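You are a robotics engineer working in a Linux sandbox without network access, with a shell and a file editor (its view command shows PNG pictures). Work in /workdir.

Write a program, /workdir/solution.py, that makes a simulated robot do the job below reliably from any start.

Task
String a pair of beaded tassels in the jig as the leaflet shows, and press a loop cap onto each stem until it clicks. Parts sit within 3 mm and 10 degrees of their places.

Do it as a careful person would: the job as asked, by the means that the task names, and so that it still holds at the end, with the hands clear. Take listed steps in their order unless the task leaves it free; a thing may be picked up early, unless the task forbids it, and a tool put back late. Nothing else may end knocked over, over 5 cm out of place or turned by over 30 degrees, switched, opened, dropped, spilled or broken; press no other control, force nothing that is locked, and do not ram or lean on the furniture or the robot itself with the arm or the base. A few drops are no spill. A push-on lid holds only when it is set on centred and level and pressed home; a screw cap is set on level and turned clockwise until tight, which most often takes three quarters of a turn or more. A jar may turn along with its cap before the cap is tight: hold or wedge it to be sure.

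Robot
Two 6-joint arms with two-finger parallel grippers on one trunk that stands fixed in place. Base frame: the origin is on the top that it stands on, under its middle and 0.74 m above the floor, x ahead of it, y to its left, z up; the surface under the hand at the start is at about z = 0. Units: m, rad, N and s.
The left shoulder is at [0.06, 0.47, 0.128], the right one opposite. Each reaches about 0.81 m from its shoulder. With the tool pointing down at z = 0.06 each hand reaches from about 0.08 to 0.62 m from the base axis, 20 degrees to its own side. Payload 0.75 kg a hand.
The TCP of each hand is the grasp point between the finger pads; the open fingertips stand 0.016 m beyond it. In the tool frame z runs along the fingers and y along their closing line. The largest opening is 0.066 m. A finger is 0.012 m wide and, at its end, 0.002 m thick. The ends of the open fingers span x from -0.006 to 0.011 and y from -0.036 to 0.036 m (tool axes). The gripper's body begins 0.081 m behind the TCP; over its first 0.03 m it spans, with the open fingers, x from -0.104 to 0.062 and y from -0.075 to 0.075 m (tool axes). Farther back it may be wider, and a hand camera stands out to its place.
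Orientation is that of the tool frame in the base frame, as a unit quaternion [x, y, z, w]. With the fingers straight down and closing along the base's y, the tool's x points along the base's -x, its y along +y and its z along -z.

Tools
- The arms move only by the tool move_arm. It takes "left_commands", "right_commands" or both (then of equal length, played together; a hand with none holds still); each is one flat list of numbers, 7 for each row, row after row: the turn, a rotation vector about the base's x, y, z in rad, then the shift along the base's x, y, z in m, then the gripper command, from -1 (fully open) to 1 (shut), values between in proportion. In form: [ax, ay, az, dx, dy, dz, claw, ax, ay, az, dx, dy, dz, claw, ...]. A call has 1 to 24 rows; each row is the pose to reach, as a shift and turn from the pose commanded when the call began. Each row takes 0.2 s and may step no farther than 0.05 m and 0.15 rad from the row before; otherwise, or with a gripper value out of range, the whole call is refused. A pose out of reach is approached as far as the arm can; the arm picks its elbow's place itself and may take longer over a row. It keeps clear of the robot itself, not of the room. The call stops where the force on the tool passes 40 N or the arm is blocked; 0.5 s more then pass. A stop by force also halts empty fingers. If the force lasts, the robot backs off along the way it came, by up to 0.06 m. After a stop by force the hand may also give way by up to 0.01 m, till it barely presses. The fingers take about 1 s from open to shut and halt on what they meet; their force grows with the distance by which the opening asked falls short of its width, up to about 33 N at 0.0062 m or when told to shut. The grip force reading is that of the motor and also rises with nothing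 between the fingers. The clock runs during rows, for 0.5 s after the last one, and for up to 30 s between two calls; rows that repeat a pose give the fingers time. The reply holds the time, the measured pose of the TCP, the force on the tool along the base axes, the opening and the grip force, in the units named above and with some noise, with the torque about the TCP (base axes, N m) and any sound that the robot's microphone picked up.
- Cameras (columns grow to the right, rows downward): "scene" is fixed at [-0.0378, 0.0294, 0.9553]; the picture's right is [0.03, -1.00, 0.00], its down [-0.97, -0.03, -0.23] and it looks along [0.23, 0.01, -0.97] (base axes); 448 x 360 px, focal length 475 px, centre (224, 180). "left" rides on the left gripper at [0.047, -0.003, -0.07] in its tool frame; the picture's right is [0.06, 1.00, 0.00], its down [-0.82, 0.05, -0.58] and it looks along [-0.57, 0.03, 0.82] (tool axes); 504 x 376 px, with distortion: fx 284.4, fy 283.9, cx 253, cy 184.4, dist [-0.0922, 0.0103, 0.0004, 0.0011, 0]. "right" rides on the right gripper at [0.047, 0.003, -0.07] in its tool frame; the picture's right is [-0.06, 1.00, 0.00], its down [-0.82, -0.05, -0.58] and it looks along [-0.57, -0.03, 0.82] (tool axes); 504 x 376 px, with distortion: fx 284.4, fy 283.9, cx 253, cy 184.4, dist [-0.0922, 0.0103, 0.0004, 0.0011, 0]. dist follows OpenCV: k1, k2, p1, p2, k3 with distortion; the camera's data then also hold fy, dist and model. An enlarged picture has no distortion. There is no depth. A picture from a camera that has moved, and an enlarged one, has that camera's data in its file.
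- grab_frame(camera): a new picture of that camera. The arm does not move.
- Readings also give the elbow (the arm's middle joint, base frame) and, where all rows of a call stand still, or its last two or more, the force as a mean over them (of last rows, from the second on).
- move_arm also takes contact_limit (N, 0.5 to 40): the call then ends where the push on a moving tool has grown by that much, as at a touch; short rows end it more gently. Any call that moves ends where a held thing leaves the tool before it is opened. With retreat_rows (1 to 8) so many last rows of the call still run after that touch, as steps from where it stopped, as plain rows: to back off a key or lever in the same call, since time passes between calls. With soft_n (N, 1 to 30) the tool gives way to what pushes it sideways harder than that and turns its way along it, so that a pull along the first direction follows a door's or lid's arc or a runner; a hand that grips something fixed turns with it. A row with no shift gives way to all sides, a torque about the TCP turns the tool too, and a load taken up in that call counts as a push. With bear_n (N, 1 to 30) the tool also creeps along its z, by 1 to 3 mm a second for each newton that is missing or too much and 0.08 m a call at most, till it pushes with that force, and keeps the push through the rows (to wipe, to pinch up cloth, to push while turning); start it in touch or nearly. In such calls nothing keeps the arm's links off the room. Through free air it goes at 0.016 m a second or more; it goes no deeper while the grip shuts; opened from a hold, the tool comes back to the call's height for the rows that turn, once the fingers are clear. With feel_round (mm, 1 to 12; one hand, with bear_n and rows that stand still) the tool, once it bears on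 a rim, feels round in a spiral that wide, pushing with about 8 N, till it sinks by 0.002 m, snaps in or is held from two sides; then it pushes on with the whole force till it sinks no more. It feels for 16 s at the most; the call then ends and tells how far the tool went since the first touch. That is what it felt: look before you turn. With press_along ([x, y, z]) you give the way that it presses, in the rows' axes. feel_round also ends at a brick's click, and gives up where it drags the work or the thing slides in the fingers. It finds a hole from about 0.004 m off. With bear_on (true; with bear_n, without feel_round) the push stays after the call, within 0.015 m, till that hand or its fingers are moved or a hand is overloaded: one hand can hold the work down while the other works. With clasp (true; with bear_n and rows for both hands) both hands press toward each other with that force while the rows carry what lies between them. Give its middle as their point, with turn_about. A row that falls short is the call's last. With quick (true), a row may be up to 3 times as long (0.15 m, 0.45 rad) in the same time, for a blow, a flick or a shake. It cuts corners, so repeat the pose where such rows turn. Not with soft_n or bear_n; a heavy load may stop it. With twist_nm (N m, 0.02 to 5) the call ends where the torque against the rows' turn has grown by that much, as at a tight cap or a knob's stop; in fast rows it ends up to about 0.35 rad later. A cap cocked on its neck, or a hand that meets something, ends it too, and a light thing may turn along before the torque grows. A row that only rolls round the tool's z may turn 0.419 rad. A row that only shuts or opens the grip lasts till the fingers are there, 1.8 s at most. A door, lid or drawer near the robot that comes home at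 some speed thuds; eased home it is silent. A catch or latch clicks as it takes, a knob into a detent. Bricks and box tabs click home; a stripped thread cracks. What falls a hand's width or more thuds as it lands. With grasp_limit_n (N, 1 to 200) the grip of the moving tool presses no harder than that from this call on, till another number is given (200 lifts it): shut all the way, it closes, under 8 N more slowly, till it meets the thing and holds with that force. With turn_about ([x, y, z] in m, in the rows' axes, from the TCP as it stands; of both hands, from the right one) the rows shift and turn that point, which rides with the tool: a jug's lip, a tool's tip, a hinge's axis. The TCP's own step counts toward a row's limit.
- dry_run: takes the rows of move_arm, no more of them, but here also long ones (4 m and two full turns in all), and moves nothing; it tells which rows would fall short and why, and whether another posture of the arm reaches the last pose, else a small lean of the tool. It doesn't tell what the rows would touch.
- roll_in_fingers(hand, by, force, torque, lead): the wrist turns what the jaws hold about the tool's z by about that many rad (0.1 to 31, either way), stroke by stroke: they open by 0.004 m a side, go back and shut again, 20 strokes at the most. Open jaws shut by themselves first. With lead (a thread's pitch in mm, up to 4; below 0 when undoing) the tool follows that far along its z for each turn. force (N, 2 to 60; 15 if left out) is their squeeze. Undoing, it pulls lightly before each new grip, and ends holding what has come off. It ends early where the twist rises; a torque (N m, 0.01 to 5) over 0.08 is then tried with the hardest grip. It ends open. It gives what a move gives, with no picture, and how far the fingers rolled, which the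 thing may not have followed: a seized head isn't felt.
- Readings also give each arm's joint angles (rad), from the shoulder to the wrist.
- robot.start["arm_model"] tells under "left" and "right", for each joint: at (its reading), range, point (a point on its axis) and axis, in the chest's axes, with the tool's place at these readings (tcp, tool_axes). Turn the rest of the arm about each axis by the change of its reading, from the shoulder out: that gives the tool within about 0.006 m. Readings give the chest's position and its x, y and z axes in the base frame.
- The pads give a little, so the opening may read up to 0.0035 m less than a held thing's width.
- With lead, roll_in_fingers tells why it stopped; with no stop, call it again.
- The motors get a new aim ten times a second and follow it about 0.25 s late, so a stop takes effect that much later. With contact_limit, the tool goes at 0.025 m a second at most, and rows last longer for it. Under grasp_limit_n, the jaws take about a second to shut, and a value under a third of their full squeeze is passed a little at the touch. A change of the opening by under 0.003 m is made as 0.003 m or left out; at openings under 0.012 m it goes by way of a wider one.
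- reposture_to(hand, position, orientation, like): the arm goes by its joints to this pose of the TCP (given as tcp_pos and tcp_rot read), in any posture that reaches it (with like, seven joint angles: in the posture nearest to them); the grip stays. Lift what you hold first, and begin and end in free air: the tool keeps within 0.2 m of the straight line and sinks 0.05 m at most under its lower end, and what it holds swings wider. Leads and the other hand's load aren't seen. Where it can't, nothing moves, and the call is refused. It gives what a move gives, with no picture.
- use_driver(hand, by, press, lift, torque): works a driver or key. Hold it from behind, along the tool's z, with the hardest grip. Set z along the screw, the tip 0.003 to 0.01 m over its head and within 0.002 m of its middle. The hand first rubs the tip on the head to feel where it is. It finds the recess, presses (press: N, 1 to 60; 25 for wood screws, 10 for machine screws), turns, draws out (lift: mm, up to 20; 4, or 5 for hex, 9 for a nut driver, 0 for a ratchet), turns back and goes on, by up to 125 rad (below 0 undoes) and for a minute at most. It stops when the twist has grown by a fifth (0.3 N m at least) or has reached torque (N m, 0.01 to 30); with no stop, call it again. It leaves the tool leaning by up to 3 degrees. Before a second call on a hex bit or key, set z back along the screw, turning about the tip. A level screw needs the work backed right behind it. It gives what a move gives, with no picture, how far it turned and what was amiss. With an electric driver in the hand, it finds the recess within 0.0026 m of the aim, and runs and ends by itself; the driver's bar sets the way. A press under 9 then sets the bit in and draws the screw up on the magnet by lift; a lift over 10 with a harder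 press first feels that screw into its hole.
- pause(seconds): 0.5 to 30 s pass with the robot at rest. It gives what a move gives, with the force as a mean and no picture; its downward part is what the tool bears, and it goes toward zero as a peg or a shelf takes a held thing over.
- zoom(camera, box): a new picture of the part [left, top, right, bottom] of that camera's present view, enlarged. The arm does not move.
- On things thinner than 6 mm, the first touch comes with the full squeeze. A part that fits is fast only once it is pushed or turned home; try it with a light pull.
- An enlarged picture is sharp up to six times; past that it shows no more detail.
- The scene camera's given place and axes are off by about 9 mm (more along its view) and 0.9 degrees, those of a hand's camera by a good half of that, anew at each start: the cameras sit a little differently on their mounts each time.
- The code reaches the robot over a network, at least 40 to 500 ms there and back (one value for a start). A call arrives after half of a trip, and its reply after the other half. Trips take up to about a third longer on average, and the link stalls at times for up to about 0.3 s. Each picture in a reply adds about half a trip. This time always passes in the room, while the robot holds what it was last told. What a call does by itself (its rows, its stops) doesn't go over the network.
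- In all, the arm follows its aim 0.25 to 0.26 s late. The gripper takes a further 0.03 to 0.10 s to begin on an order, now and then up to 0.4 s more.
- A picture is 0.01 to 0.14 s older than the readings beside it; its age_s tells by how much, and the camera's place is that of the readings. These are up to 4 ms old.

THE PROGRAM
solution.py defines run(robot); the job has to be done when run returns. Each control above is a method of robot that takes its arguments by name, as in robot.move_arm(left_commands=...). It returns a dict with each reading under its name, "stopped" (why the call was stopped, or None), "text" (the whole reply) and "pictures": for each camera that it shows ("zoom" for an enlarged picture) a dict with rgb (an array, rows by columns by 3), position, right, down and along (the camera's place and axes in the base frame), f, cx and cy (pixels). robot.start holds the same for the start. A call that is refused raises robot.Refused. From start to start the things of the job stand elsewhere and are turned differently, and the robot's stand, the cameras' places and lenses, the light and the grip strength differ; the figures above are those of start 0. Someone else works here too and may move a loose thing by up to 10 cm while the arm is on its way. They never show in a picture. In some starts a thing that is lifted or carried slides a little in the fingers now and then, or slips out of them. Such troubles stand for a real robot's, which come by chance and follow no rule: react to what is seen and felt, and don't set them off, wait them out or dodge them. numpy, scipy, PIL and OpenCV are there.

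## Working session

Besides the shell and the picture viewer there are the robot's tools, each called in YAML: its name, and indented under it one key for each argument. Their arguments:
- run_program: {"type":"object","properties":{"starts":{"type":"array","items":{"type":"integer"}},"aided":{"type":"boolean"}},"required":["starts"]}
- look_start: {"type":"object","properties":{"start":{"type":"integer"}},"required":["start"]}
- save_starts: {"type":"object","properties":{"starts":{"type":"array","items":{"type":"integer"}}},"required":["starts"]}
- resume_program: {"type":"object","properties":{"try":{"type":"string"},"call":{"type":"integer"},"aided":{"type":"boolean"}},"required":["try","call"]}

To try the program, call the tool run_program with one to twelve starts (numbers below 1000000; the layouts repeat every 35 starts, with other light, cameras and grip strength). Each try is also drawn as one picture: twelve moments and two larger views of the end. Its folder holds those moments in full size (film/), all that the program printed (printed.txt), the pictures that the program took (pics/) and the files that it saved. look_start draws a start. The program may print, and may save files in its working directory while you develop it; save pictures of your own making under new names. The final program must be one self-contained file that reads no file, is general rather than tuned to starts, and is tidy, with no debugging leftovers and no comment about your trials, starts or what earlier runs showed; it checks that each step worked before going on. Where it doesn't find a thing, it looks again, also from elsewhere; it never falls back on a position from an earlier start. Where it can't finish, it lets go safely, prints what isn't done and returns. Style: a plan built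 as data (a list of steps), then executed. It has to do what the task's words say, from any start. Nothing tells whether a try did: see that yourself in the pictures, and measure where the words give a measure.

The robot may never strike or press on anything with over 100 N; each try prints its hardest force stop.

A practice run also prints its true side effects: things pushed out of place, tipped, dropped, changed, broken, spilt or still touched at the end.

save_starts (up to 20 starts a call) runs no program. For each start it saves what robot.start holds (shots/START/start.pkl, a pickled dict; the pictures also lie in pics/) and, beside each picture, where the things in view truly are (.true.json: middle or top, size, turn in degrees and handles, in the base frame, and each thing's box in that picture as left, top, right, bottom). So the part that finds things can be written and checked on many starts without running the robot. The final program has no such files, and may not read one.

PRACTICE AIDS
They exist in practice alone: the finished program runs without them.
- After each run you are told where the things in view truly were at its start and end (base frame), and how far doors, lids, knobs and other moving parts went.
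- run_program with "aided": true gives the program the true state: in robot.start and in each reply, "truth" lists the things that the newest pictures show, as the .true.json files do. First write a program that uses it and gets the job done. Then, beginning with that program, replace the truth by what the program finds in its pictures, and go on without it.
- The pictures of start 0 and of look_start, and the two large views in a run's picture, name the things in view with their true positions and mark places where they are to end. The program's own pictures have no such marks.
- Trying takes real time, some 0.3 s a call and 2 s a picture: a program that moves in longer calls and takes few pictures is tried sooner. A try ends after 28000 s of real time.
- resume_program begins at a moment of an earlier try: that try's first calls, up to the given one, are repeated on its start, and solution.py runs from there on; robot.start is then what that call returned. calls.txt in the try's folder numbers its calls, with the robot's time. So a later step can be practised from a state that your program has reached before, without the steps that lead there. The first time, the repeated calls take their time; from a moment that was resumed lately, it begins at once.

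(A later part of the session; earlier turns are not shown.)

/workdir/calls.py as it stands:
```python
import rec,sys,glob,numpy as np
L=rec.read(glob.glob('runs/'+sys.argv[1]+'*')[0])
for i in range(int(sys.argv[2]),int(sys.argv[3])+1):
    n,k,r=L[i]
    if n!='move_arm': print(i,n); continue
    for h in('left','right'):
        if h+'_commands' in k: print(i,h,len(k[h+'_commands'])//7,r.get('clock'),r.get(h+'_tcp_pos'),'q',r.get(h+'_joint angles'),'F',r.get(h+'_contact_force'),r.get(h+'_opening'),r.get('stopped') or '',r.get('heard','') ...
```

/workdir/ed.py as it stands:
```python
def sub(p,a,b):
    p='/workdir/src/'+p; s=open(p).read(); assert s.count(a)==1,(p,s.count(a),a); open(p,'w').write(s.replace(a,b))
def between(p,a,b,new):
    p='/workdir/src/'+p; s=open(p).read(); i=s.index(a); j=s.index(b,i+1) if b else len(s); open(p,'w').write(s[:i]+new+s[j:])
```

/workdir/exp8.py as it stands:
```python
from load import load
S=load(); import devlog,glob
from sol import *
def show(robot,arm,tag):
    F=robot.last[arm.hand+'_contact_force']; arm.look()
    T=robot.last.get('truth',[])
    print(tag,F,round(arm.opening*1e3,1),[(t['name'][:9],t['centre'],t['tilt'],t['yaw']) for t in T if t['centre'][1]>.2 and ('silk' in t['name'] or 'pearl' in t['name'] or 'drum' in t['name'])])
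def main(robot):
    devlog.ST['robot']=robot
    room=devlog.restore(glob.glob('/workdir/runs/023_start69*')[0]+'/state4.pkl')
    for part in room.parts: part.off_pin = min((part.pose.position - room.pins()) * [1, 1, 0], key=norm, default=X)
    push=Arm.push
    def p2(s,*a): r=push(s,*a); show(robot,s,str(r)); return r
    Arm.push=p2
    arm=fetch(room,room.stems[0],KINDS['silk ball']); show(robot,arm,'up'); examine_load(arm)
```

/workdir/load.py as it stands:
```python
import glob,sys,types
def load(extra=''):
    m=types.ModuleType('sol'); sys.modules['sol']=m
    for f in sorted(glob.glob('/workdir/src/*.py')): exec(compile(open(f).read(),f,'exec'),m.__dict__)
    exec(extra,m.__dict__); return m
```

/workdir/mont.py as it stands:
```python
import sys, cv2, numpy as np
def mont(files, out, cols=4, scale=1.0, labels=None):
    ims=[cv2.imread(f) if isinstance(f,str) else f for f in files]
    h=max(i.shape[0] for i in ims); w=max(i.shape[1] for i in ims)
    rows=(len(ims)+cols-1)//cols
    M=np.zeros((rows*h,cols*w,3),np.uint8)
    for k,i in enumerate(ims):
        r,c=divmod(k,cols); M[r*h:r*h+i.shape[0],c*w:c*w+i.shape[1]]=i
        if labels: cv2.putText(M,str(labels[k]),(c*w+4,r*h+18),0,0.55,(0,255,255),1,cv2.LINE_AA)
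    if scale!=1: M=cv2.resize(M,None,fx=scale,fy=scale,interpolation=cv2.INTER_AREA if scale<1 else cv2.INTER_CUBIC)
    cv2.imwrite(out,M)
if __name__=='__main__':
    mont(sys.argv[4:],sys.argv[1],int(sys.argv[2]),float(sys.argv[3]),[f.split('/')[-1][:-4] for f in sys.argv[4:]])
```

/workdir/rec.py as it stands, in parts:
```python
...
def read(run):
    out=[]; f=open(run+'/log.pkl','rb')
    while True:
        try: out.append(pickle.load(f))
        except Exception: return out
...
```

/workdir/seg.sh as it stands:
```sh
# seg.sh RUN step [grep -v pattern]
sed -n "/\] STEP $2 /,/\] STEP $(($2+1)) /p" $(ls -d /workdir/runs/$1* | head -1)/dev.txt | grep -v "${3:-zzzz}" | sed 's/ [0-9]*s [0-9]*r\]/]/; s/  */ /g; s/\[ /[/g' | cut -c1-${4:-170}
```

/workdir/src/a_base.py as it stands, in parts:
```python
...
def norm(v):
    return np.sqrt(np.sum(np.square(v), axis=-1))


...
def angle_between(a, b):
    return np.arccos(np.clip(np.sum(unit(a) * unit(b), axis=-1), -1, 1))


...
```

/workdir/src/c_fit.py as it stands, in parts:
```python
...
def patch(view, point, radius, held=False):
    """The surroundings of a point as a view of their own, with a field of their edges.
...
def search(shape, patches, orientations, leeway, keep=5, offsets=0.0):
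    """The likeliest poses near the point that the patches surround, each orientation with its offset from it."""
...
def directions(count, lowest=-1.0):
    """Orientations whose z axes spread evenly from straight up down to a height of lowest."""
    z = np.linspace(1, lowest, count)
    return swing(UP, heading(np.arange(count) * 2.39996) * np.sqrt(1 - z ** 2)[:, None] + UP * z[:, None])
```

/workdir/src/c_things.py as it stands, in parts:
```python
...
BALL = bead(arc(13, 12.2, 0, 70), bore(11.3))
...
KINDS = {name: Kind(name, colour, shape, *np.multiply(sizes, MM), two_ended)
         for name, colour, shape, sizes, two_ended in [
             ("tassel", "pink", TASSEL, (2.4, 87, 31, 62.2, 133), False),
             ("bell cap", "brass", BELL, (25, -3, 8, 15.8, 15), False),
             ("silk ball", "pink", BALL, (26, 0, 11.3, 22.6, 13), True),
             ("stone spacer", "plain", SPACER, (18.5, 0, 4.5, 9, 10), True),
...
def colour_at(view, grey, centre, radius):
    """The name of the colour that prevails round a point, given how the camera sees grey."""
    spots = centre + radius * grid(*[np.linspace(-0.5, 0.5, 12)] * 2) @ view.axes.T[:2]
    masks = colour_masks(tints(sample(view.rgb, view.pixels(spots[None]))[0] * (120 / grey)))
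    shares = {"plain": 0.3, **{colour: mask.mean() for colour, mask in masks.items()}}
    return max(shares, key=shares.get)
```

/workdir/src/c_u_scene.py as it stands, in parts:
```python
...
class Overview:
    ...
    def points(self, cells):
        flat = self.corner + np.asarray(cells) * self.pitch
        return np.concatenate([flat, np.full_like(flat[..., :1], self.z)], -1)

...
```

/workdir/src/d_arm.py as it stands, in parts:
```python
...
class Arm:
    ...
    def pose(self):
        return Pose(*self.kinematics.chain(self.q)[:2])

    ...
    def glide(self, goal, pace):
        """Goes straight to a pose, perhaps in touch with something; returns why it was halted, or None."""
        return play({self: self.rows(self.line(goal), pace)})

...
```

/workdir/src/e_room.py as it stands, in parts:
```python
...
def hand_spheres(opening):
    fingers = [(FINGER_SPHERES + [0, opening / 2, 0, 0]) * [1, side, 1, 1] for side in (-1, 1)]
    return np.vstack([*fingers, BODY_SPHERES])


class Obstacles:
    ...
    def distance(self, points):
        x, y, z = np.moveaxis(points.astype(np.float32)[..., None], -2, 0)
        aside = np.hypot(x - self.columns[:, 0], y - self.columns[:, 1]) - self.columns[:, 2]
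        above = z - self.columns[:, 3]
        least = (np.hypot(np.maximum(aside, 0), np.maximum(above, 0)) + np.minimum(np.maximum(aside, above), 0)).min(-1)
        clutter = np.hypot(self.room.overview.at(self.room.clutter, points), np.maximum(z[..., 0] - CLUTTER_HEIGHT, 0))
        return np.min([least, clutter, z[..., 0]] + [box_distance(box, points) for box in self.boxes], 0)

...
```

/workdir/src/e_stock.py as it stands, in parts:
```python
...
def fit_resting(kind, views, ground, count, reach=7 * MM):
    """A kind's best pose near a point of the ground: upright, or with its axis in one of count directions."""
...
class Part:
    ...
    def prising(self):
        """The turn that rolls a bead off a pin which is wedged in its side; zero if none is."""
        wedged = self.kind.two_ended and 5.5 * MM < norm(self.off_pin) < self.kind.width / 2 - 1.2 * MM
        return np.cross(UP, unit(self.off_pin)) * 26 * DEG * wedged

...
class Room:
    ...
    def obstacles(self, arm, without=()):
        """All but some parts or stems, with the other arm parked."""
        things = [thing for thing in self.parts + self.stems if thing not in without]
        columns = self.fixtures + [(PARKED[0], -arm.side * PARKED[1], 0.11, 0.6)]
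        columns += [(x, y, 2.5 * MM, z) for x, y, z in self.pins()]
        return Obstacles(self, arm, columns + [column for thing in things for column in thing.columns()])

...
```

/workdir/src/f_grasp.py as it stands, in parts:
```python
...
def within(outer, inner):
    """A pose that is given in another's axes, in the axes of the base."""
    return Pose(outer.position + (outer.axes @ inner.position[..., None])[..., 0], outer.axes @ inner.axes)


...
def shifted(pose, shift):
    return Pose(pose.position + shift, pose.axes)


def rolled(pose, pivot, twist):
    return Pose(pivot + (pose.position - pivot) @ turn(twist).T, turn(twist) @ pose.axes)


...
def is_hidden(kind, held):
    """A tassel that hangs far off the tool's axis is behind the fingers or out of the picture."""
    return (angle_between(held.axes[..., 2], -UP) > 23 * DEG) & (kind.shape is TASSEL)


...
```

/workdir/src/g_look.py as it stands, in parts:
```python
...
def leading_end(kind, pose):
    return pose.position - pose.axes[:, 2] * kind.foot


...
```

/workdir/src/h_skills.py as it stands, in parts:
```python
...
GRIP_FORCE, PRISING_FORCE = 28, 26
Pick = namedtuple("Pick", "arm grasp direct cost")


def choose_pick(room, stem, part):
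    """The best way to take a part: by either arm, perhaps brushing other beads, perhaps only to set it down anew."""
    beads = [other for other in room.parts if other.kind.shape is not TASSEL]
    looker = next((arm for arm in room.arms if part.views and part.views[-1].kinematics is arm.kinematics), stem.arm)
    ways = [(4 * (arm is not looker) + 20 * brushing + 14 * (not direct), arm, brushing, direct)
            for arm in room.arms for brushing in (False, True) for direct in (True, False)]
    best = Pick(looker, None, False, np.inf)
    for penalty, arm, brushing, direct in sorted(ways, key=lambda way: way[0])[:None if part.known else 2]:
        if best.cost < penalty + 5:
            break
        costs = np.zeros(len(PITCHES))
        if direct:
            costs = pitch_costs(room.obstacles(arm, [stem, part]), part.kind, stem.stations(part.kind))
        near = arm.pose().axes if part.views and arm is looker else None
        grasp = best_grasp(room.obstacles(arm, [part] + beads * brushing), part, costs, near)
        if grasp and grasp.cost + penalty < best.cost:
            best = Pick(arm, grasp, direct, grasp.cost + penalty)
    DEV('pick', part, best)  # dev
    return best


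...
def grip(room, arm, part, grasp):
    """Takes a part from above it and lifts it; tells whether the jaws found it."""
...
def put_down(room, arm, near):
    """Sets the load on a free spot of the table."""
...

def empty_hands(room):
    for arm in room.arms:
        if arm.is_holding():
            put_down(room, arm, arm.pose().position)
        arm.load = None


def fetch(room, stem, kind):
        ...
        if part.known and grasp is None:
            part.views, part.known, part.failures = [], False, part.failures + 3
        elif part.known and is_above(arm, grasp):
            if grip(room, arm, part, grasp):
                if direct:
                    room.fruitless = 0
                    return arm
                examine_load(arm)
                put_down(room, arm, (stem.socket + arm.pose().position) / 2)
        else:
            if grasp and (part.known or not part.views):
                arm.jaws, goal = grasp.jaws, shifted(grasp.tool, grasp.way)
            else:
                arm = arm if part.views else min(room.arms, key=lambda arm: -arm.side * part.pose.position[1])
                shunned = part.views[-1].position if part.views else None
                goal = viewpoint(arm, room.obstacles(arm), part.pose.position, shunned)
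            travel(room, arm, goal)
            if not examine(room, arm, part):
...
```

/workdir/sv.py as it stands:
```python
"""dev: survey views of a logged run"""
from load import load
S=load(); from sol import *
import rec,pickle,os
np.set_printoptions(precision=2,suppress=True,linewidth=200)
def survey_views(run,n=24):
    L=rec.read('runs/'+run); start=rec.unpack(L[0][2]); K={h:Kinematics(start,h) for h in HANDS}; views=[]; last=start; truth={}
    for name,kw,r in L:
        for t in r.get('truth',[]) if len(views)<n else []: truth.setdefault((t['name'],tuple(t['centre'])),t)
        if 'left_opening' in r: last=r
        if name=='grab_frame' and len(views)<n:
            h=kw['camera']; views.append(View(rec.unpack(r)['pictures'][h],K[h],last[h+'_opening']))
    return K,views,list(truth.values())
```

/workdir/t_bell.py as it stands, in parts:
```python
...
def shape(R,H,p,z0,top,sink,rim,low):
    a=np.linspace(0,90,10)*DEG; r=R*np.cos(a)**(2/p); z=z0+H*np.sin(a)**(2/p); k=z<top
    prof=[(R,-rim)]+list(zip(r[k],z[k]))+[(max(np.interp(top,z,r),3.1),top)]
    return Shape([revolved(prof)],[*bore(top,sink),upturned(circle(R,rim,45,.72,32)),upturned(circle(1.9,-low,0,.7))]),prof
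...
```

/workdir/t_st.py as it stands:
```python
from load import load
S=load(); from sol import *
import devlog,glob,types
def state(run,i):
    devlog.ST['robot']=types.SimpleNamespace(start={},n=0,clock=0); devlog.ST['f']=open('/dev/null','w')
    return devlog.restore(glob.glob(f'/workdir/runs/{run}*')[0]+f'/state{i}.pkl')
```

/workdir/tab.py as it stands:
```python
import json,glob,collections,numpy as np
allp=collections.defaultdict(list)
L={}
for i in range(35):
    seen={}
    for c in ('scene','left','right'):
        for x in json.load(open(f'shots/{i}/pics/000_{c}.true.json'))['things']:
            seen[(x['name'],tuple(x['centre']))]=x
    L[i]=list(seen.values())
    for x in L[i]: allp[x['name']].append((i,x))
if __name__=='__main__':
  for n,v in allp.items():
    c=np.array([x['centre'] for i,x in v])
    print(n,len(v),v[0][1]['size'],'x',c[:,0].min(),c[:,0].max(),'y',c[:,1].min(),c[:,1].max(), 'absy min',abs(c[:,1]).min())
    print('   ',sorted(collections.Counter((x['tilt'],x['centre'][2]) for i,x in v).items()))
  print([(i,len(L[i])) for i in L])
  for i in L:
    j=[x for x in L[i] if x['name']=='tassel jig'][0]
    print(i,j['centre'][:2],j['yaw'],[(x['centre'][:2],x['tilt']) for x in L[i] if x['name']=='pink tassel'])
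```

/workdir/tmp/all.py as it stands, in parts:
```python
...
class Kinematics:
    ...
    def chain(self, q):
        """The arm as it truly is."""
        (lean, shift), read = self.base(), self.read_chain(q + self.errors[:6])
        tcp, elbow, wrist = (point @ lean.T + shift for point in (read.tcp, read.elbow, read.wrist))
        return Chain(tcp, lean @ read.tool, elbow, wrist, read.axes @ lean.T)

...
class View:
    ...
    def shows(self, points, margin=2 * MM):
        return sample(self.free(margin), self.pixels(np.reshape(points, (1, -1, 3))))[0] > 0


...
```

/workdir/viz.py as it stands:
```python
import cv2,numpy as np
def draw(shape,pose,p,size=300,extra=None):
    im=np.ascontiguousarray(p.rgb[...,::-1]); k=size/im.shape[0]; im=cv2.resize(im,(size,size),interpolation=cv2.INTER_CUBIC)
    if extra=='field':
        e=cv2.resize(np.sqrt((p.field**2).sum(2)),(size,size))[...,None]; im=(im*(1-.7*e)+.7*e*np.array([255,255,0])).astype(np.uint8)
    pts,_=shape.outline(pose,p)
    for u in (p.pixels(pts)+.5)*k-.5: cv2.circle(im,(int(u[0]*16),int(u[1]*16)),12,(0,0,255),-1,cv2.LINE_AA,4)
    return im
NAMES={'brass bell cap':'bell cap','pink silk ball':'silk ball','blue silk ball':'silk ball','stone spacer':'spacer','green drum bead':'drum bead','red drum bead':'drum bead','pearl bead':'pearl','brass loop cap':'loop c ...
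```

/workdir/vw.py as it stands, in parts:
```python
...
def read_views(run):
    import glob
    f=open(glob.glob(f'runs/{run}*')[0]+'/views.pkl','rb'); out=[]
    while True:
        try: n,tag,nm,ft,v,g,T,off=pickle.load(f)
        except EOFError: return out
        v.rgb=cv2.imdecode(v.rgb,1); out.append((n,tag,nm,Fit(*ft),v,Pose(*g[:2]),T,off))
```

resume_program:
  try: "023_start69"
  call: 172
  aided: true

```text
start 69: the program ran to its end; ended at 331 s after 27 calls; force stops 0; side effects: tassel ball is still touched; picture: runs/032_start69/film.png
truly, at the start (base frame, m): tassel jig middle [0.241, 0.145, 0.021], turned -158.0 degrees; pink tassel middle [0.309, 0.361, 0.09], turned 90.0 degrees; brass bell cap middle [0.253, 0.361, 0.016], turned 90.0 degrees; pink silk ball middle [0.318, 0.245, 0.02], turned -95.0 degrees; stone spacer middle [0.109, 0.338, 0.005], turned -154.0 degrees; green drum bead middle [0.197, 0.361, 0.019], turned 90.0 degrees; stone spacer middle [0.161, 0.359, 0.005], turned -80.0 degrees; pearl bead middle [0.253, 0.305, 0.015], turned 90.0 degrees; pink tassel middle [0.309, -0.181, 0.09], turned 90.0 degrees; brass bell cap middle [0.253, -0.181, 0.016], turned 90.0 degrees; pink silk ball middle [0.212, -0.137, 0.02], turned -45.0 degrees; stone spacer middle [0.177, -0.036, 0.009], turned -57.0 degrees; green drum bead middle [0.35, -0.096, 0.01], turned 92.0 degrees; stone spacer middle [0.334, -0.033, 0.005], turned 23.0 degrees; pearl bead middle [0.18, -0.188, 0.015], turned 110.0 degrees; yellow t-shirt middle [0.322, -0.394, 0.009], its own corners (two of the hem, then the upper outer ends) [[0.388, -0.273, 0.002], [0.381, -0.275, 0.016], [0.459, -0.375, 0.009], [0.468, -0.385,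 0.01]], the middle of its top edge [0.226, -0.297, 0.023], 32% lying open
truly, at the end (base frame, m): tassel jig middle [0.241, 0.145, 0.021], turned -158.0 degrees; pink tassel middle [0.288, 0.163, 0.096], turned 53.0 degrees; brass bell cap middle [0.289, 0.164, 0.084], turned 77.0 degrees; pink silk ball middle [0.343, 0.249, 0.051], turned -94.0 degrees; stone spacer middle [0.109, 0.338, 0.005], turned -154.0 degrees; green drum bead middle [0.213, 0.363, 0.019], turned 83.0 degrees; stone spacer middle [0.161, 0.359, 0.005], turned -81.0 degrees; pearl bead middle [0.27, 0.307, 0.015], turned 89.0 degrees; pink tassel middle [0.195, 0.127, 0.096], turned 116.0 degrees; brass bell cap middle [0.195, 0.126, 0.084], turned 24.0 degrees; pink silk ball middle [0.212, -0.138, 0.02], turned -46.0 degrees; stone spacer middle [0.177, -0.037, 0.009], turned -57.0 degrees; green drum bead middle [0.35, -0.096, 0.01], turned 92.0 degrees; stone spacer middle [0.334, -0.033, 0.005], turned 23.0 degrees; pearl bead middle [0.179, -0.189, 0.015], turned 109.0 degrees; brass loop cap middle [0.208, 0.282, 0.015], turned -87.0 degrees
None [-12.0, -0.8, 21.5] 24.6 [('pink silk', [0.322, 0.248, 0.02], 4, -94.0), ('green dru', [0.2, 0.363, 0.019], 0, 91.0), ('pearl bea', [0.256, 0.307, 0.015], 0, 91.0)]
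None [-11.4, 2.2, 23.8] 24.5 [('pink silk', [0.325, 0.25, 0.02], 4, -95.0), ('green dru', [0.204, 0.366, 0.019], 0, 90.0), ('pearl bea', [0.26, 0.31, 0.015], 0, 91.0)]
None [-16.0, 3.5, 22.9] 24.5 [('pink silk', [0.327, 0.251, 0.02], 2, -94.0), ('green dru', [0.206, 0.366, 0.019], 0, 90.0), ('pearl bea', [0.262, 0.311, 0.015], 0, 91.0)]
None [-16.2, 5.1, 25.5] 24.6 [('pink silk', [0.329, 0.251, 0.019], 1, -94.0), ('green dru', [0.208, 0.367, 0.019], 0, 90.0), ('pearl bea', [0.264, 0.311, 0.015], 0, 91.0)]
None [-17.5, 5.5, 27.2] 24.6 [('pink silk', [0.331, 0.251, 0.019], 1, -94.0), ('green dru', [0.21, 0.367, 0.019], 0, 90.0), ('pearl bea', [0.266, 0.312, 0.015], 0, 90.0)]
None [-15.4, 4.1, 24.1] 24.6 [('pink silk', [0.335, 0.251, 0.019], 0, -94.0), ('green dru', [0.213, 0.366, 0.019], 0, 90.0), ('pearl bea', [0.269, 0.311, 0.015], 0, 90.0)]
None [-18.6, 5.7, 28.8] 24.5 [('pink silk', [0.338, 0.25, 0.02], 2, -94.0), ('green dru', [0.215, 0.365, 0.023], 2, 89.0), ('pearl bea', [0.272, 0.31, 0.017], 2, 90.0)]
None [-17.5, 6.3, 30.0] 24.5 [('pink silk', [0.341, 0.25, 0.021], 5, -94.0), ('green dru', [0.217, 0.363, 0.03], 4, 89.0), ('pearl bea', [0.274, 0.309, 0.021], 4, 90.0)]
None [-15.0, 6.1, 30.3] 24.5 [('pink silk', [0.343, 0.249, 0.021], 8, -93.0), ('green dru', [0.219, 0.362, 0.036], 7, 90.0), ('pearl bea', [0.276, 0.308, 0.025], 7, 91.0)]
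up [0.4, -0.9, -7.4] 24.5 [('pink silk', [0.343, 0.249, 0.051], 8, -94.0), ('green dru', [0.213, 0.363, 0.019], 0, 83.0), ('pearl bea', [0.27, 0.307, 0.015], 0, 89.0)]
```

```bash
cd /workdir && cat > tmp/e.py <<'E'
import ed
ed.between('h_skills.py','''    here, foot, force = arm.pose()''','def grip(','''    here, foot, depth = arm.pose(), leading_end(arm.load[0], within(arm.pose(), arm.load[1])), 6 * MM
    for share in np.r_[0, np.linspace(0, 1, 7)]:
        arm.glide(shifted(rolled(here, foot, share * twist), -UP * depth), 0.3)
        depth = min(depth + 0.25 * MM * (PRISING_FORCE - arm.support), 18 * MM)


''')
E
PYTHONPATH=. python3 tmp/e.py; sed -i 's/push=Arm.push/push=Arm.glide/; s/Arm.push=p2/Arm.glide=p2/' exp8.py
```

```text
(no output)
```

resume_program:
  try: "023_start69"
  call: 172
  aided: true

```text
start 69: the program ran to its end; ended at 331 s after 25 calls; force stops 0; side effects: tassel ball is still touched; picture: runs/033_start69/film.png
truly, at the start (base frame, m): tassel jig middle [0.241, 0.145, 0.021], turned -158.0 degrees; pink tassel middle [0.309, 0.361, 0.09], turned 90.0 degrees; brass bell cap middle [0.253, 0.361, 0.016], turned 90.0 degrees; pink silk ball middle [0.318, 0.245, 0.02], turned -95.0 degrees; stone spacer middle [0.109, 0.338, 0.005], turned -154.0 degrees; green drum bead middle [0.197, 0.361, 0.019], turned 90.0 degrees; stone spacer middle [0.161, 0.359, 0.005], turned -80.0 degrees; pearl bead middle [0.253, 0.305, 0.015], turned 90.0 degrees; pink tassel middle [0.309, -0.181, 0.09], turned 90.0 degrees; brass bell cap middle [0.253, -0.181, 0.016], turned 90.0 degrees; pink silk ball middle [0.212, -0.137, 0.02], turned -45.0 degrees; stone spacer middle [0.177, -0.036, 0.009], turned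 -57.0 degrees; green drum bead middle [0.35, -0.096, 0.01], turned 92.0 degrees; stone spacer middle [0.334, -0.033, 0.005], turned 23.0 degrees; pearl bead middle [0.18, -0.188, 0.015], turned 110.0 degrees; yellow t-shirt middle [0.322, -0.394, 0.009], its own corners (two of the hem, then the upper outer ends) [[0.388, -0.273, 0.002], [0.381, -0.275, 0.016], [0.459, -0.375, 0.009], [0.468, -0.385, 0.01]], the middle of its top edge [0.226, -0.297, 0.023], 32% lying open
truly, at the end (base frame, m): tassel jig middle [0.241, 0.145, 0.021], turned -158.0 degrees; pink tassel middle [0.288, 0.163, 0.096], turned 53.0 degrees; brass bell cap middle [0.289, 0.164, 0.084], turned 77.0 degrees; pink silk ball middle [0.327, 0.239, 0.053], turned -95.0 degrees; stone spacer middle [0.109, 0.338, 0.005], turned -154.0 degrees; green drum bead middle [0.198, 0.353, 0.019], turned 91.0 degrees; stone spacer middle [0.159, 0.359, 0.005], turned -81.0 degrees; pearl bead middle [0.255, 0.298, 0.015], turned 92.0 degrees; pink tassel middle [0.195, 0.127, 0.096], turned 116.0 degrees; brass bell cap middle [0.195, 0.126, 0.084], turned 24.0 degrees; pink silk ball middle [0.212, -0.138, 0.02], turned -46.0 degrees; stone spacer middle [0.177, -0.037, 0.009], turned -57.0 degrees; green drum bead middle [0.35, -0.096, 0.01], turned 92.0 degrees; stone spacer middle [0.334, -0.033, 0.005], turned 23.0 degrees; pearl bead middle [0.179, -0.189, 0.015], turned 109.0 degrees; brass loop cap middle [0.152, 0.278, 0.007], turned 123.0 degrees
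None [0.4, -1.4, 13.0] 24.5 [('pink silk', [0.318, 0.245, 0.02], 4, -94.0), ('green dru', [0.197, 0.359, 0.019], 0, 90.0), ('pearl bea', [0.253, 0.304, 0.015], 0, 91.0)]
None [-3.2, 5.2, 21.2] 24.4 [('pink silk', [0.319, 0.245, 0.02], 4, -95.0), ('green dru', [0.198, 0.36, 0.019], 0, 90.0), ('pearl bea', [0.255, 0.304, 0.015], 0, 91.0)]
None [-9.2, 9.2, 19.1] 24.5 [('pink silk', [0.321, 0.244, 0.02], 1, -95.0), ('green dru', [0.2, 0.361, 0.019], 0, 89.0), ('pearl bea', [0.256, 0.305, 0.015], 0, 90.0)]
None [-9.6, 8.2, 19.8] 24.5 [('pink silk', [0.321, 0.244, 0.019], 0, -95.0), ('green dru', [0.2, 0.36, 0.019], 0, 89.0), ('pearl bea', [0.256, 0.304, 0.015], 0, 90.0)]
None [-11.4, 8.3, 23.6] 24.5 [('pink silk', [0.322, 0.243, 0.02], 2, -94.0), ('green dru', [0.2, 0.358, 0.022], 1, 89.0), ('pearl bea', [0.256, 0.303, 0.017], 1, 90.0)]
None [-11.4, 7.7, 24.9] 24.4 [('pink silk', [0.324, 0.242, 0.021], 6, -94.0), ('green dru', [0.201, 0.357, 0.029], 4, 90.0), ('pearl bea', [0.258, 0.302, 0.021], 4, 90.0)]
None [-9.5, 6.8, 25.7] 24.4 [('pink silk', [0.326, 0.241, 0.021], 11, -95.0), ('green dru', [0.198, 0.353, 0.019], 0, 92.0), ('pearl bea', [0.255, 0.299, 0.015], 0, 92.0)]
None [-8.1, 5.8, 25.6] 24.4 [('pink silk', [0.327, 0.24, 0.022], 15, -95.0), ('green dru', [0.198, 0.353, 0.019], 0, 91.0), ('pearl bea', [0.255, 0.298, 0.015], 0, 92.0)]
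up [-0.2, -0.8, -7.5] 24.5 [('pink silk', [0.326, 0.239, 0.053], 16, -95.0), ('green dru', [0.198, 0.353, 0.019], 0, 91.0), ('pearl bea', [0.255, 0.298, 0.015], 0, 92.0)]
```

```bash
cd /workdir && sed -i 's/\* 26 \* DEG \* wedged/* 30 * DEG * wedged/' src/e_stock.py && sed -i 's/np.linspace(0, 1, 7)\]:/np.linspace(0, 1, 8)]:/' src/h_skills.py && python3 calls.py 023_start67 73 82 | cut -c1-200; sh seg.sh 023_start67 1 "target\|crossing" | tail -n +25| head -40; cat > tmp/t67.py <<'E'
from t_st import *
import rec
np.set_printoptions(precision=1,suppress=True,linewidth=200)
room=state('023_start67',1)
L=rec.read(glob.glob('runs/023_start67*')[0])
arm=room.arms[1]
print([s.socket*1e3 for s in room.stems], room.leaflet.position*1e3)
for i in (79,80,81):
    n,k,r=L[i]
    arm.read(r); arm.jaws=arm.opening
    ch=arm.kinematics.chain(arm.q); sp=hand_spheres(arm.opening)
    P=ch.tcp+sp[:,:3]@ch.tool.T
    print(i,'tcp',ch.tcp*1e3,'tool z',ch.tool[:,2]*100,'x',ch.tool[:,0]*100,'wrist',ch.wrist*1e3,'elbow',ch.elbow*1e3,arm.q)
    ob=room.obstacles(arm); d=ob.distance(P)-sp[:,3]
    for j in np.argsort(d)[:2]: print('   ',sp[j]*1e3,P[j]*1e3,round(d[j]*1e3,1))
E
PYTHONPATH=.:$PYTHONPATH python3 tmp/t67.py; python3 - <<'E'
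from mont import mont
mont(['/workdir/runs/023_start67/pics/000_scene.png','/workdir/runs/023_start79/pics/000_scene.png'],'/workdir/tmp/m.png',2)
E
```

```text
73 right 8 136.6 [0.2378, 0.0573, 0.165] q [1.321, 0.534, 0.0, 1.042, -0.22, 1.307, -2.712] F [-3.9, -15.8, -3.3] 0.0011    | clock: 136.6
74 zoom
75 right 4 138.8 [0.1793, 0.047, 0.168] q [1.429, 0.436, 0.0, 1.197, -0.241, 1.264, -2.604] F [3.5, 18.4, 2.8] 0.0011    | clock: 138.8
76 zoom
77 right 6 141.1 [0.2191, 0.0927, 0.1715] q [1.37, 0.677, 0.0, 0.777, -0.225, 1.428, -2.7] F [-4.4, -20.1, -5.9] 0.0011    | clock: 141.1
78 zoom
79 right 3 143.3 [0.2185, 0.0909, 0.1624] q [1.367, 0.681, 0.0, 0.794, -0.211, 1.424, -2.705] F [-4.0, -15.9, -3.6] 0.0011    | clock: 143.3
80 right 2 144.3 [0.2185, 0.0924, 0.1636] q [1.367, 0.693, 0.0, 0.77, -0.211, 1.436, -2.698] F [-3.7, -20.8, -5.8] 0.0011    | clock: 144.3
81 right 5 146.0 [0.2176, 0.0921, 0.162] q [1.37, 0.658, 0.0, 0.841, -0.216, 1.374, -2.693] F [3.2, 17.5, 10.6] 0.0011    | clock: 146.0
82 right 4 147.4 [0.2174, 0.0937, 0.1782] q [1.37, 0.703, 0.0, 0.703, -0.211, 1.487, -2.714] F [-4.0, -21.8, -7.1] 0.0011    | clock: 147.4
[118] held tassel #21 0.23 at [-23.8 -0.3 88.6] moved [2.3 -1. -0.4] turned 1 pitch 21 roll 0 
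[124] held tassel #24 0.30 at [-23.7 -0.2 88.6] moved [0.1 0.1 0. ] turned 0 pitch 21 roll 0 
[126] hover miss [0.3 0.1 -0.3] F [8.3, 21.0, 2.6] op 1.1 
[127] down miss [-0.6 -0.3 2.3] F [7.7, 19.1, 4.2] op 1.1 
[128] held tassel #25 0.44 at [-22.6 -0.1 88.4] moved [1.1 0.1 -0.2] turned 0 pitch 21 roll 0 
[129] down miss [-0.6 -0.1 -1.4] F [3.3, 10.0, 4.5] op 1.1 
[130] down miss [-0.4 -0.2 1.1] F [-1.5, -2.0, 0.7] op 1.1 
[131] held tassel #26 0.44 at [-22.9 -0.1 89. ] moved [-0.3 -0. 0.6] turned 0 pitch 21 roll 0 
[134] done [('pink', 1, 5, 96, 0)]
[134] STEP 2 set the bell cap in place 1
[array([316.3, 131.9,  40. ]), array([222.5,  98.7,  40. ])] [653.9  41.9  59.2]
79 tcp [218.   88.8 168.3] tool z [ 20.5  23.3 -95.1] x [60.  73.7 31. ] wrist [177.1  42.2 358.2] elbow [ 114.  -249.1  324.4] [-1.4  0.7  0.8  0.2  1.4  2.7]
    [-102.    0. -118.   36.] [132.6 -13.9 248.8] 27.4
    [ -70.    0. -118.   34.] [151.9   9.7 258.7] 48.2
80 tcp [218.1  90.3 169.5] tool z [ 20.6  23.2 -95.1] x [60.7 73.2 31. ] wrist [177.   43.9 359.4] elbow [ 114.2 -247.   322. ] [-1.4  0.7  0.8  0.2  1.4  2.7]
    [-102.    0. -118.   36.] [131.9 -11.8 250. ] 26.5
    [ -70.    0. -118.   34.] [151.3  11.7 259.9] 47.8
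81 tcp [217.2  90.  168. ] tool z [ 21.2  25.8 -94.3] x [60.  72.7 33.4] wrist [174.8  38.5 356.4] elbow [ 112.5 -253.7  330. ] [-1.4  0.7  0.8  0.2  1.4  2.7]
    [-102.    0. -118.   36.] [131.  -14.6 245.2] 25.8
    [ -70.    0. -118.   34.] [150.2   8.7 255.9] 46.4
```

View /workdir/tmp/m.png

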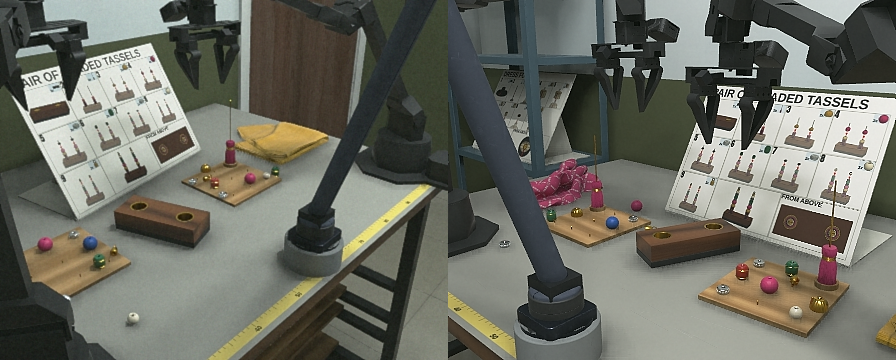

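```bash
cd /workdir && cat > tmp/e.py <<'E'
import ed
ed.sub('f_grasp.py','> 23 * DEG) & (kind','> 18 * DEG) & (kind')
ed.sub('c_things.py','''    shares = {"plain": 0.3, **{colour: mask.mean() for colour, mask in masks.items()}}
    return max(shares, key=shares.get)''','''    shown = view.shows(spots, 0)
    counts = {"plain": 0.3 * max(shown.sum(), 30), **{colour: mask[shown].sum() for colour, mask in masks.items()}}
    return max(counts, key=counts.get)''')
ed.sub('h_skills.py','def choose_pick(room, stem, part):','def choose_pick(room, stem, part, detours):')
ed.sub('h_skills.py','14 * (not direct), arm','14 * (1 + detours) * (not direct), arm')
ed.sub('h_skills.py','choose_pick(room, stem, part)\n','choose_pick(room, stem, part, detours)\n')
ed.sub('h_skills.py','''    empty_hands(room)
    for _ in range(24):''','''    empty_hands(room)
    detours = 0
    for _ in range(24):''')
ed.sub('h_skills.py','''                put_down(room, arm, (stem.socket + arm.pose().position) / 2)
''','''                put_down(room, arm, BETWEEN_ARMS)
                detours += 1
''')
ed.sub('h_skills.py','Pick = namedtuple','BETWEEN_ARMS = 0.2 * X\nPick = namedtuple')
E
PYTHONPATH=. python3 tmp/e.py; cat vw.py; cat > tmp/tball.py <<'E'
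from vw import *
from viz import draw
from mont import mont
np.set_printoptions(precision=1,suppress=True,linewidth=200)
V={x[0]:x for x in read_views('024')}; ims=[]
kind=KINDS['silk ball']
for i in (29,30,31,56,87,88):
    n,tag,nm,f,v,g,T,off=V[i]
    p=patch(v,f.position,.018); ims.append(draw(BALL,f,p,330))
    r=fit_resting(kind,[v],f.position*[1,1,0],300)
    print(i,round(f.score,2),round(angle_between(f.axes[:,2],UP)/DEG),'refit',round(r.score,2),round(r.evidence),round(angle_between(r.axes[:,2],UP)/DEG),[t['tilt'] for t in T if 'pink silk' in t['name']])
mont(ims,'tmp/m.png',3)
E
PYTHONPATH=.:$PYTHONPATH python3 tmp/tball.py
```

```text
from sv import *
def read_views(run):
    import glob
    f=open(glob.glob(f'runs/{run}*')[0]+'/views.pkl','rb'); out=[]
    while True:
        try: n,tag,nm,ft,v,g,T,off=pickle.load(f)
        except EOFError: return out
        v.rgb=cv2.imdecode(v.rgb,1); out.append((n,tag,nm,Fit(*ft),v,Pose(*g[:2]),T,off))
29 0.72 79 refit 0.58 33 1 [81, 0]
30 0.55 1 refit 0.68 35 81 [81, 0]
31 0.49 1 refit 0.63 32 77 [81, 0]
56 0.57 2 refit 0.73 46 42 [139, 0]
87 0.8 41 refit 0.78 53 41 [139, 0]
88 0.75 41 refit 0.77 51 41 [139, 0]
```

View /workdir/tmp/m.png

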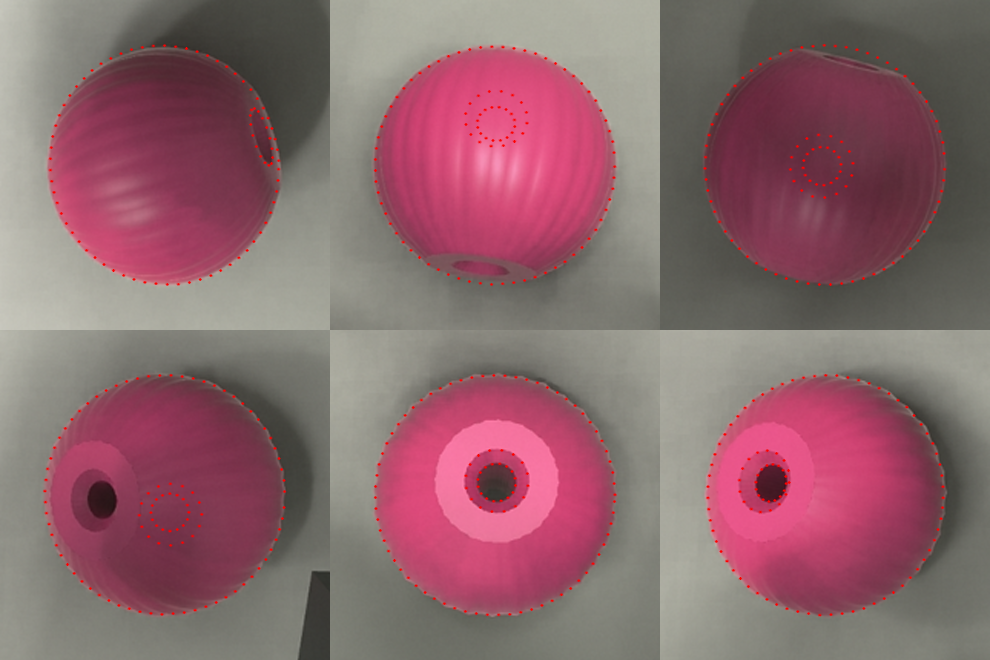

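```bash
cd /workdir && cat > tmp/tball.py <<'E'
from vw import *
import time
np.set_printoptions(precision=1,suppress=True,linewidth=200)
V={x[0]:x for x in read_views('024')}
kind=KINDS['silk ball']; rng=np.random.default_rng(0)
for i,tilt in ((29,81),(30,81),(31,81),(56,41),(87,41)):
    n,tag,nm,f,v,g,T,off=V[i]; res=[]
    for k in range(3):
        ground=f.position*[1,1,0]+np.r_[rng.normal(size=2)*2*MM,0]
        patches=[patch(v,ground+UP*kind.foot,kind.span+10*MM)]
        O=directions(300,0); heights=-(O[:,2]@kind.shape.points.T).min(1)-kind.foot
        t=time.time(); G=search(kind.shape,patches,O,[7*MM,7*MM,0],12,np.outer(heights,UP)); t1=time.time()-t
        F=[fit(kind.shape,g,patches,leeway=([4*MM,4*MM,1.5*MM],15*DEG)) for g in G]; t2=time.time()-t-t1
        print(i,tilt,' '.join(f'{angle_between(g.axes[:,2],UP)/DEG:.0f}>{angle_between(x.axes[:,2],UP)/DEG:.0f}:{x.evidence:.0f}' for g,x in zip(G,F)),f'{t1:.2f} {t2:.2f}')
E
PYTHONPATH=.:$PYTHONPATH python3 tmp/tball.py
```

```text
29 81 63>65:28 90>89:28 84>88:30 56>61:26 89>86:30 88>88:28 83>80:38 86>78:33 88>92:29 80>73:28 89>90:28 81>77:30 1.05 0.08
29 81 63>64:27 79>78:38 87>92:28 90>90:30 88>95:29 85>86:27 88>85:27 56>63:25 77>74:29 82>86:27 87>91:26 34>46:26 1.05 0.06
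29 81 90>85:27 84>88:27 63>65:30 88>87:29 89>89:26 86>80:32 80>72:27 89>99:29 83>80:38 56>63:27 76>70:26 88>92:30 1.27 0.08
30 81 83>83:36 86>86:27 90>93:25 82>80:20 77>80:21 65>65:19 67>61:19 70>81:28 54>49:26 68>69:19 80>82:23 72>70:19 1.46 0.10
30 81 90>95:30 83>84:38 82>89:18 77>88:18 72>72:18 86>95:38 86>88:25 67>69:18 65>67:20 90>84:19 81>88:29 63>59:22 1.46 0.09
30 81 83>82:36 90>94:26 86>86:27 82>87:17 86>84:24 72>70:20 64>58:28 77>89:20 68>84:32 77>83:28 86>96:34 57>46:25 1.46 0.11
31 81 79>84:29 77>70:25 86>96:30 84>79:30 72>71:27 71>74:26 75>79:17 84>77:29 76>69:24 64>72:25 73>72:25 86>82:30 1.45 0.10
31 81 76>82:29 75>82:29 86>97:31 77>71:26 84>79:27 64>71:25 74>70:24 77>78:18 88>81:29 75>76:15 90>80:27 58>72:30 1.45 0.09
31 81 76>81:28 75>82:31 74>71:26 75>73:23 88>82:28 77>80:14 85>95:25 73>72:25 84>81:25 75>77:16 74>79:13 72>70:25 1.48 0.06
56 41 46>41:47 67>61:27 69>60:28 61>61:26 83>86:27 87>81:27 88>81:26 83>75:25 85>79:24 89>100:25 62>60:22 47>49:26 1.27 0.07
56 41 87>82:29 85>83:25 90>95:25 88>87:24 83>84:31 37>41:48 63>58:26 83>77:24 64>59:26 88>100:25 65>61:25 89>98:27 1.36 0.09
56 41 67>58:26 87>83:29 65>58:24 69>60:27 83>86:26 46>42:48 85>77:25 88>84:24 89>99:24 83>80:26 48>53:24 67>54:25 1.47 0.09
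87 41 43>41:53 38>37:26 58>55:27 38>44:29 56>57:29 46>47:23 72>71:24 33>32:24 73>70:26 68>63:21 71>69:23 54>50:26 1.47 0.12
87 41 43>41:52 76>58:22 63>52:21 46>47:25 88>103:21 79>69:19 88>75:20 46>47:26 77>74:19 86>95:19 72>71:25 81>79:25 1.44 0.09
87 41 39>41:54 46>46:24 44>43:27 25>22:25 78>77:20 26>31:29 88>98:22 47>49:22 46>48:23 67>54:21 25>30:26 10>6:24 1.58 0.10
```

```bash
cd /workdir && cat > tmp/tilts.py <<'E'
from tab import L
import collections
C=collections.defaultdict(list)
for i in range(35):
    for t in L[i]:
        if t.get('tilt',0)>8 and 'shirt' not in t['name']: C[t['name']].append((i,t['tilt']))
for k,v in C.items(): print(k,v)
E
PYTHONPATH=.:$PYTHONPATH python3 tmp/tilts.py; grep -H "done" runs/02[1-3]_*/dev.txt | grep -E "1[78][0-9]\)\]$" | grep -E ", (17[0-9]|180)\)\]" | cut -c1-170 | head -20
```

```text
brass bell cap [(0, 32), (1, 29), (3, 32), (15, 35), (25, 28), (26, 29), (29, 26), (31, 29)]
pink silk ball [(0, 180), (9, 180), (14, 180), (26, 180)]
stone spacer [(0, 35), (1, 35), (2, 34), (3, 47), (6, 90), (6, 44), (10, 41), (11, 43), (11, 35), (15, 34), (19, 41), (20, 90), (20, 35), (21, 90), (21, 44), (22, 34), (22, 36), (23, 47), (25, 90), (27, 47), (30, 38), (31, 43), (31, 47), (32, 34), (34, 41)]
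brass loop cap [(0, 90), (1, 90), (2, 90), (3, 90), (4, 90), (5, 90), (6, 90), (7, 90), (8, 90), (8, 90), (9, 90), (9, 90), (11, 90), (12, 90), (13, 90), (14, 90), (15, 90), (16, 70), (16, 90), (17, 67), (18, 90), (20, 90), (21, 90), (21, 90), (22, 90), (23, 74), (23, 90), (24, 123), (25, 125), (26, 63), (28, 90), (29, 90), (30, 90), (31, 90), (32, 90), (33, 90), (34, 90)]
green drum bead [(1, 90), (2, 90), (4, 180), (6, 90), (8, 180), (12, 90), (12, 90), (14, 90), (15, 180), (17, 90), (18, 90), (22, 90), (22, 180), (27, 90), (34, 90)]
pearl bead [(1, 134), (3, 114), (6, 180), (12, 114), (14, 180), (15, 134), (18, 180), (26, 180), (27, 134), (33, 82)]
runs/021_start50/dev.txt:[316 465s 825r] done [('silk', 1, 5, 104, 0), ('stone', 1, 5, 120, 0), ('drum', 1, 5, 135, 180)]
runs/021_start50/dev.txt:[429 632s 1110r] done [('drum', 1, 5, 135, 180), ('stone', 1, 5, 150, 0), ('pearl', 1, 5, 162, 180)]
runs/021_start50/dev.txt:[455 674s 1188r] done [('drum', 1, 5, 135, 180), ('stone', 1, 5, 150, 0), ('pearl', 1, 5, 162, 180)]
runs/021_start51/dev.txt:[190 309s 566r] done [('pink', 0, -1, 96, 0), ('bell', 0, -1, 84, 0), ('silk', 0, -1, 104, 180)]
runs/021_start6/dev.txt:[231 330s 620r] done [('bell', -1, 1, 84, 0), ('silk', 0, 1, 104, 0), ('stone', 0, 1, 120, 180)]
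runs/021_start6/dev.txt:[409 585s 1050r] done [('drum', 0, 1, 135, 0), ('stone', 0, 1, 150, 0), ('pearl', 0, 1, 162, 180)]
runs/021_start6/dev.txt:[430 612s 1105r] done [('drum', 0, 1, 135, 0), ('stone', 0, 0, 150, 0), ('pearl', 0, 1, 162, 180)]
runs/021_start61/dev.txt:[189 330s 588r] done [('pink', 0, -1, 96, 0), ('bell', 0, -1, 84, 0), ('silk', 0, -1, 104, 180)]
runs/021_start61/dev.txt:[470 785s 1280r] done [('drum', 0, 3, 135, 0), ('stone', 0, 2, 119, 0), ('pearl', 0, 3, 162, 180)]
runs/021_start62/dev.txt:[297 481s 838r] done [('silk', 0, 1, 104, 0), ('stone', 0, 1, 120, 0), ('drum', -1, 1, 135, 180)]
runs/021_start62/dev.txt:[506 807s 1345r] done [('drum', 1, 3, 135, 0), ('stone', 1, 3, 119, 0), ('pearl', 1, 3, 162, 180)]
runs/021_start62/dev.txt:[529 841s 1416r] done [('drum', 1, 3, 135, 0), ('stone', 1, 3, 119, 0), ('pearl', 1, 3, 162, 180)]
runs/021_start66/dev.txt:[464 728s 1264r] done [('drum', 1, 2, 135, 0), ('stone', 1, 2, 150, 0), ('pearl', 0, 2, 162, 180)]
runs/021_start66/dev.txt:[493 775s 1356r] done [('drum', 1, 2, 135, 0), ('stone', 1, 2, 150, 0), ('pearl', 0, 2, 162, 180)]
runs/022_start43/dev.txt:[433 723s 1428r] done [('drum', 1, 5, 135, 180), ('stone', 1, 4, 119, 0), ('pearl', 0, 4, 162, 180)]
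runs/022_start43/dev.txt:[460 773s 1530r] done [('drum', 1, 5, 135, 180), ('stone', 1, 4, 119, 0), ('pearl', 0, 4, 162, 180)]
runs/022_start44/dev.txt:[190 391s 779r] done [('pink', -1, -1, 96, 0), ('bell', 0, -1, 84, 0), ('silk', -1, -1, 104, 180)]
runs/022_start44/dev.txt:[414 829s 1513r] done [('drum', 0, -1, 135, 0), ('stone', 0, -1, 119, 0), ('pearl', -1, -1, 162, 180)]
runs/022_start49/dev.txt:[211 330s 716r] done [('pink', 0, -1, 96, 0), ('bell', -1, -1, 84, 0), ('silk', 0, 0, 104, 180)]
runs/022_start49/dev.txt:[325 520s 1054r] done [('silk', 0, -1, 104, 180), ('stone', 0, -2, 120, 0), ('drum', 0, -1, 135, 180)]
```

```bash
cd /workdir && cat > tmp/tends.py <<'E'
from vw import *
from mont import mont
import glob
got={}
for d in sorted(glob.glob('runs/02[1-3]_*')):
    for n,tag,nm,f,v,g,T,off in read_views(d[5:]):
        if tag=='examine' and nm in('silk ball','stone spacer','drum bead','pearl') and f.score>.5:
            t=[t for t in T if norm((np.array(t['centre'])+off-f.position)[:2])<.008 and 'jig' not in t['name']]
            if len(t)==1:
                k=(nm,'up' if t[0]['tilt']<10 else 'down' if t[0]['tilt']>170 else 'side')
                if len(got.setdefault(k,[]))<2 and d not in [x[0] for x in got[k]]:
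                    p=patch(v,f.position,.016); im=cv2.resize(p.rgb,(250,250))[...,::-1].copy(); cv2.putText(im,f'{nm} {t[0]["tilt"]}',(3,14),0,.5,(0,255,255),1); got[k].append((d,im))
rows=[]
for nm in('silk ball','stone spacer','drum bead','pearl'):
    row=[]
    for k in('up','down','side'):
        L=[x[1] for x in got.get((nm,k),[])]; row+=L+[np.zeros((250,250,3),np.uint8)]*(2-len(L))
    rows.append(np.hstack(row))
cv2.imwrite('tmp/m.png',np.vstack(rows))
E
PYTHONPATH=.:$PYTHONPATH python3 tmp/tends.py; ls pics tmp | head -80
```

```text
pics:

tmp:
008_start22.pkl
008_start3.pkl
009_start1.pkl
009_start15.pkl
010_start11.pkl
010_start12.pkl
010_start5.pkl
010_start7.pkl
014_start19.pkl
a.png
a.txt
all.py
b.txt
e.py
fits.pkl
jig.py
jig2.py
jm.py
m.png
m1.png
m2.png
mode.txt
near.pk
o.txt
o0.txt
o1.txt
okbad.pkl
pins.py
rep
resume.txt
sl.py
stops.py
t.py
t2.py
t3.py
t4.py
t65.py
t67.py
t69.py
t69b.py
tball.py
tends.py
tilts.py
v1.py
wedge.py
```

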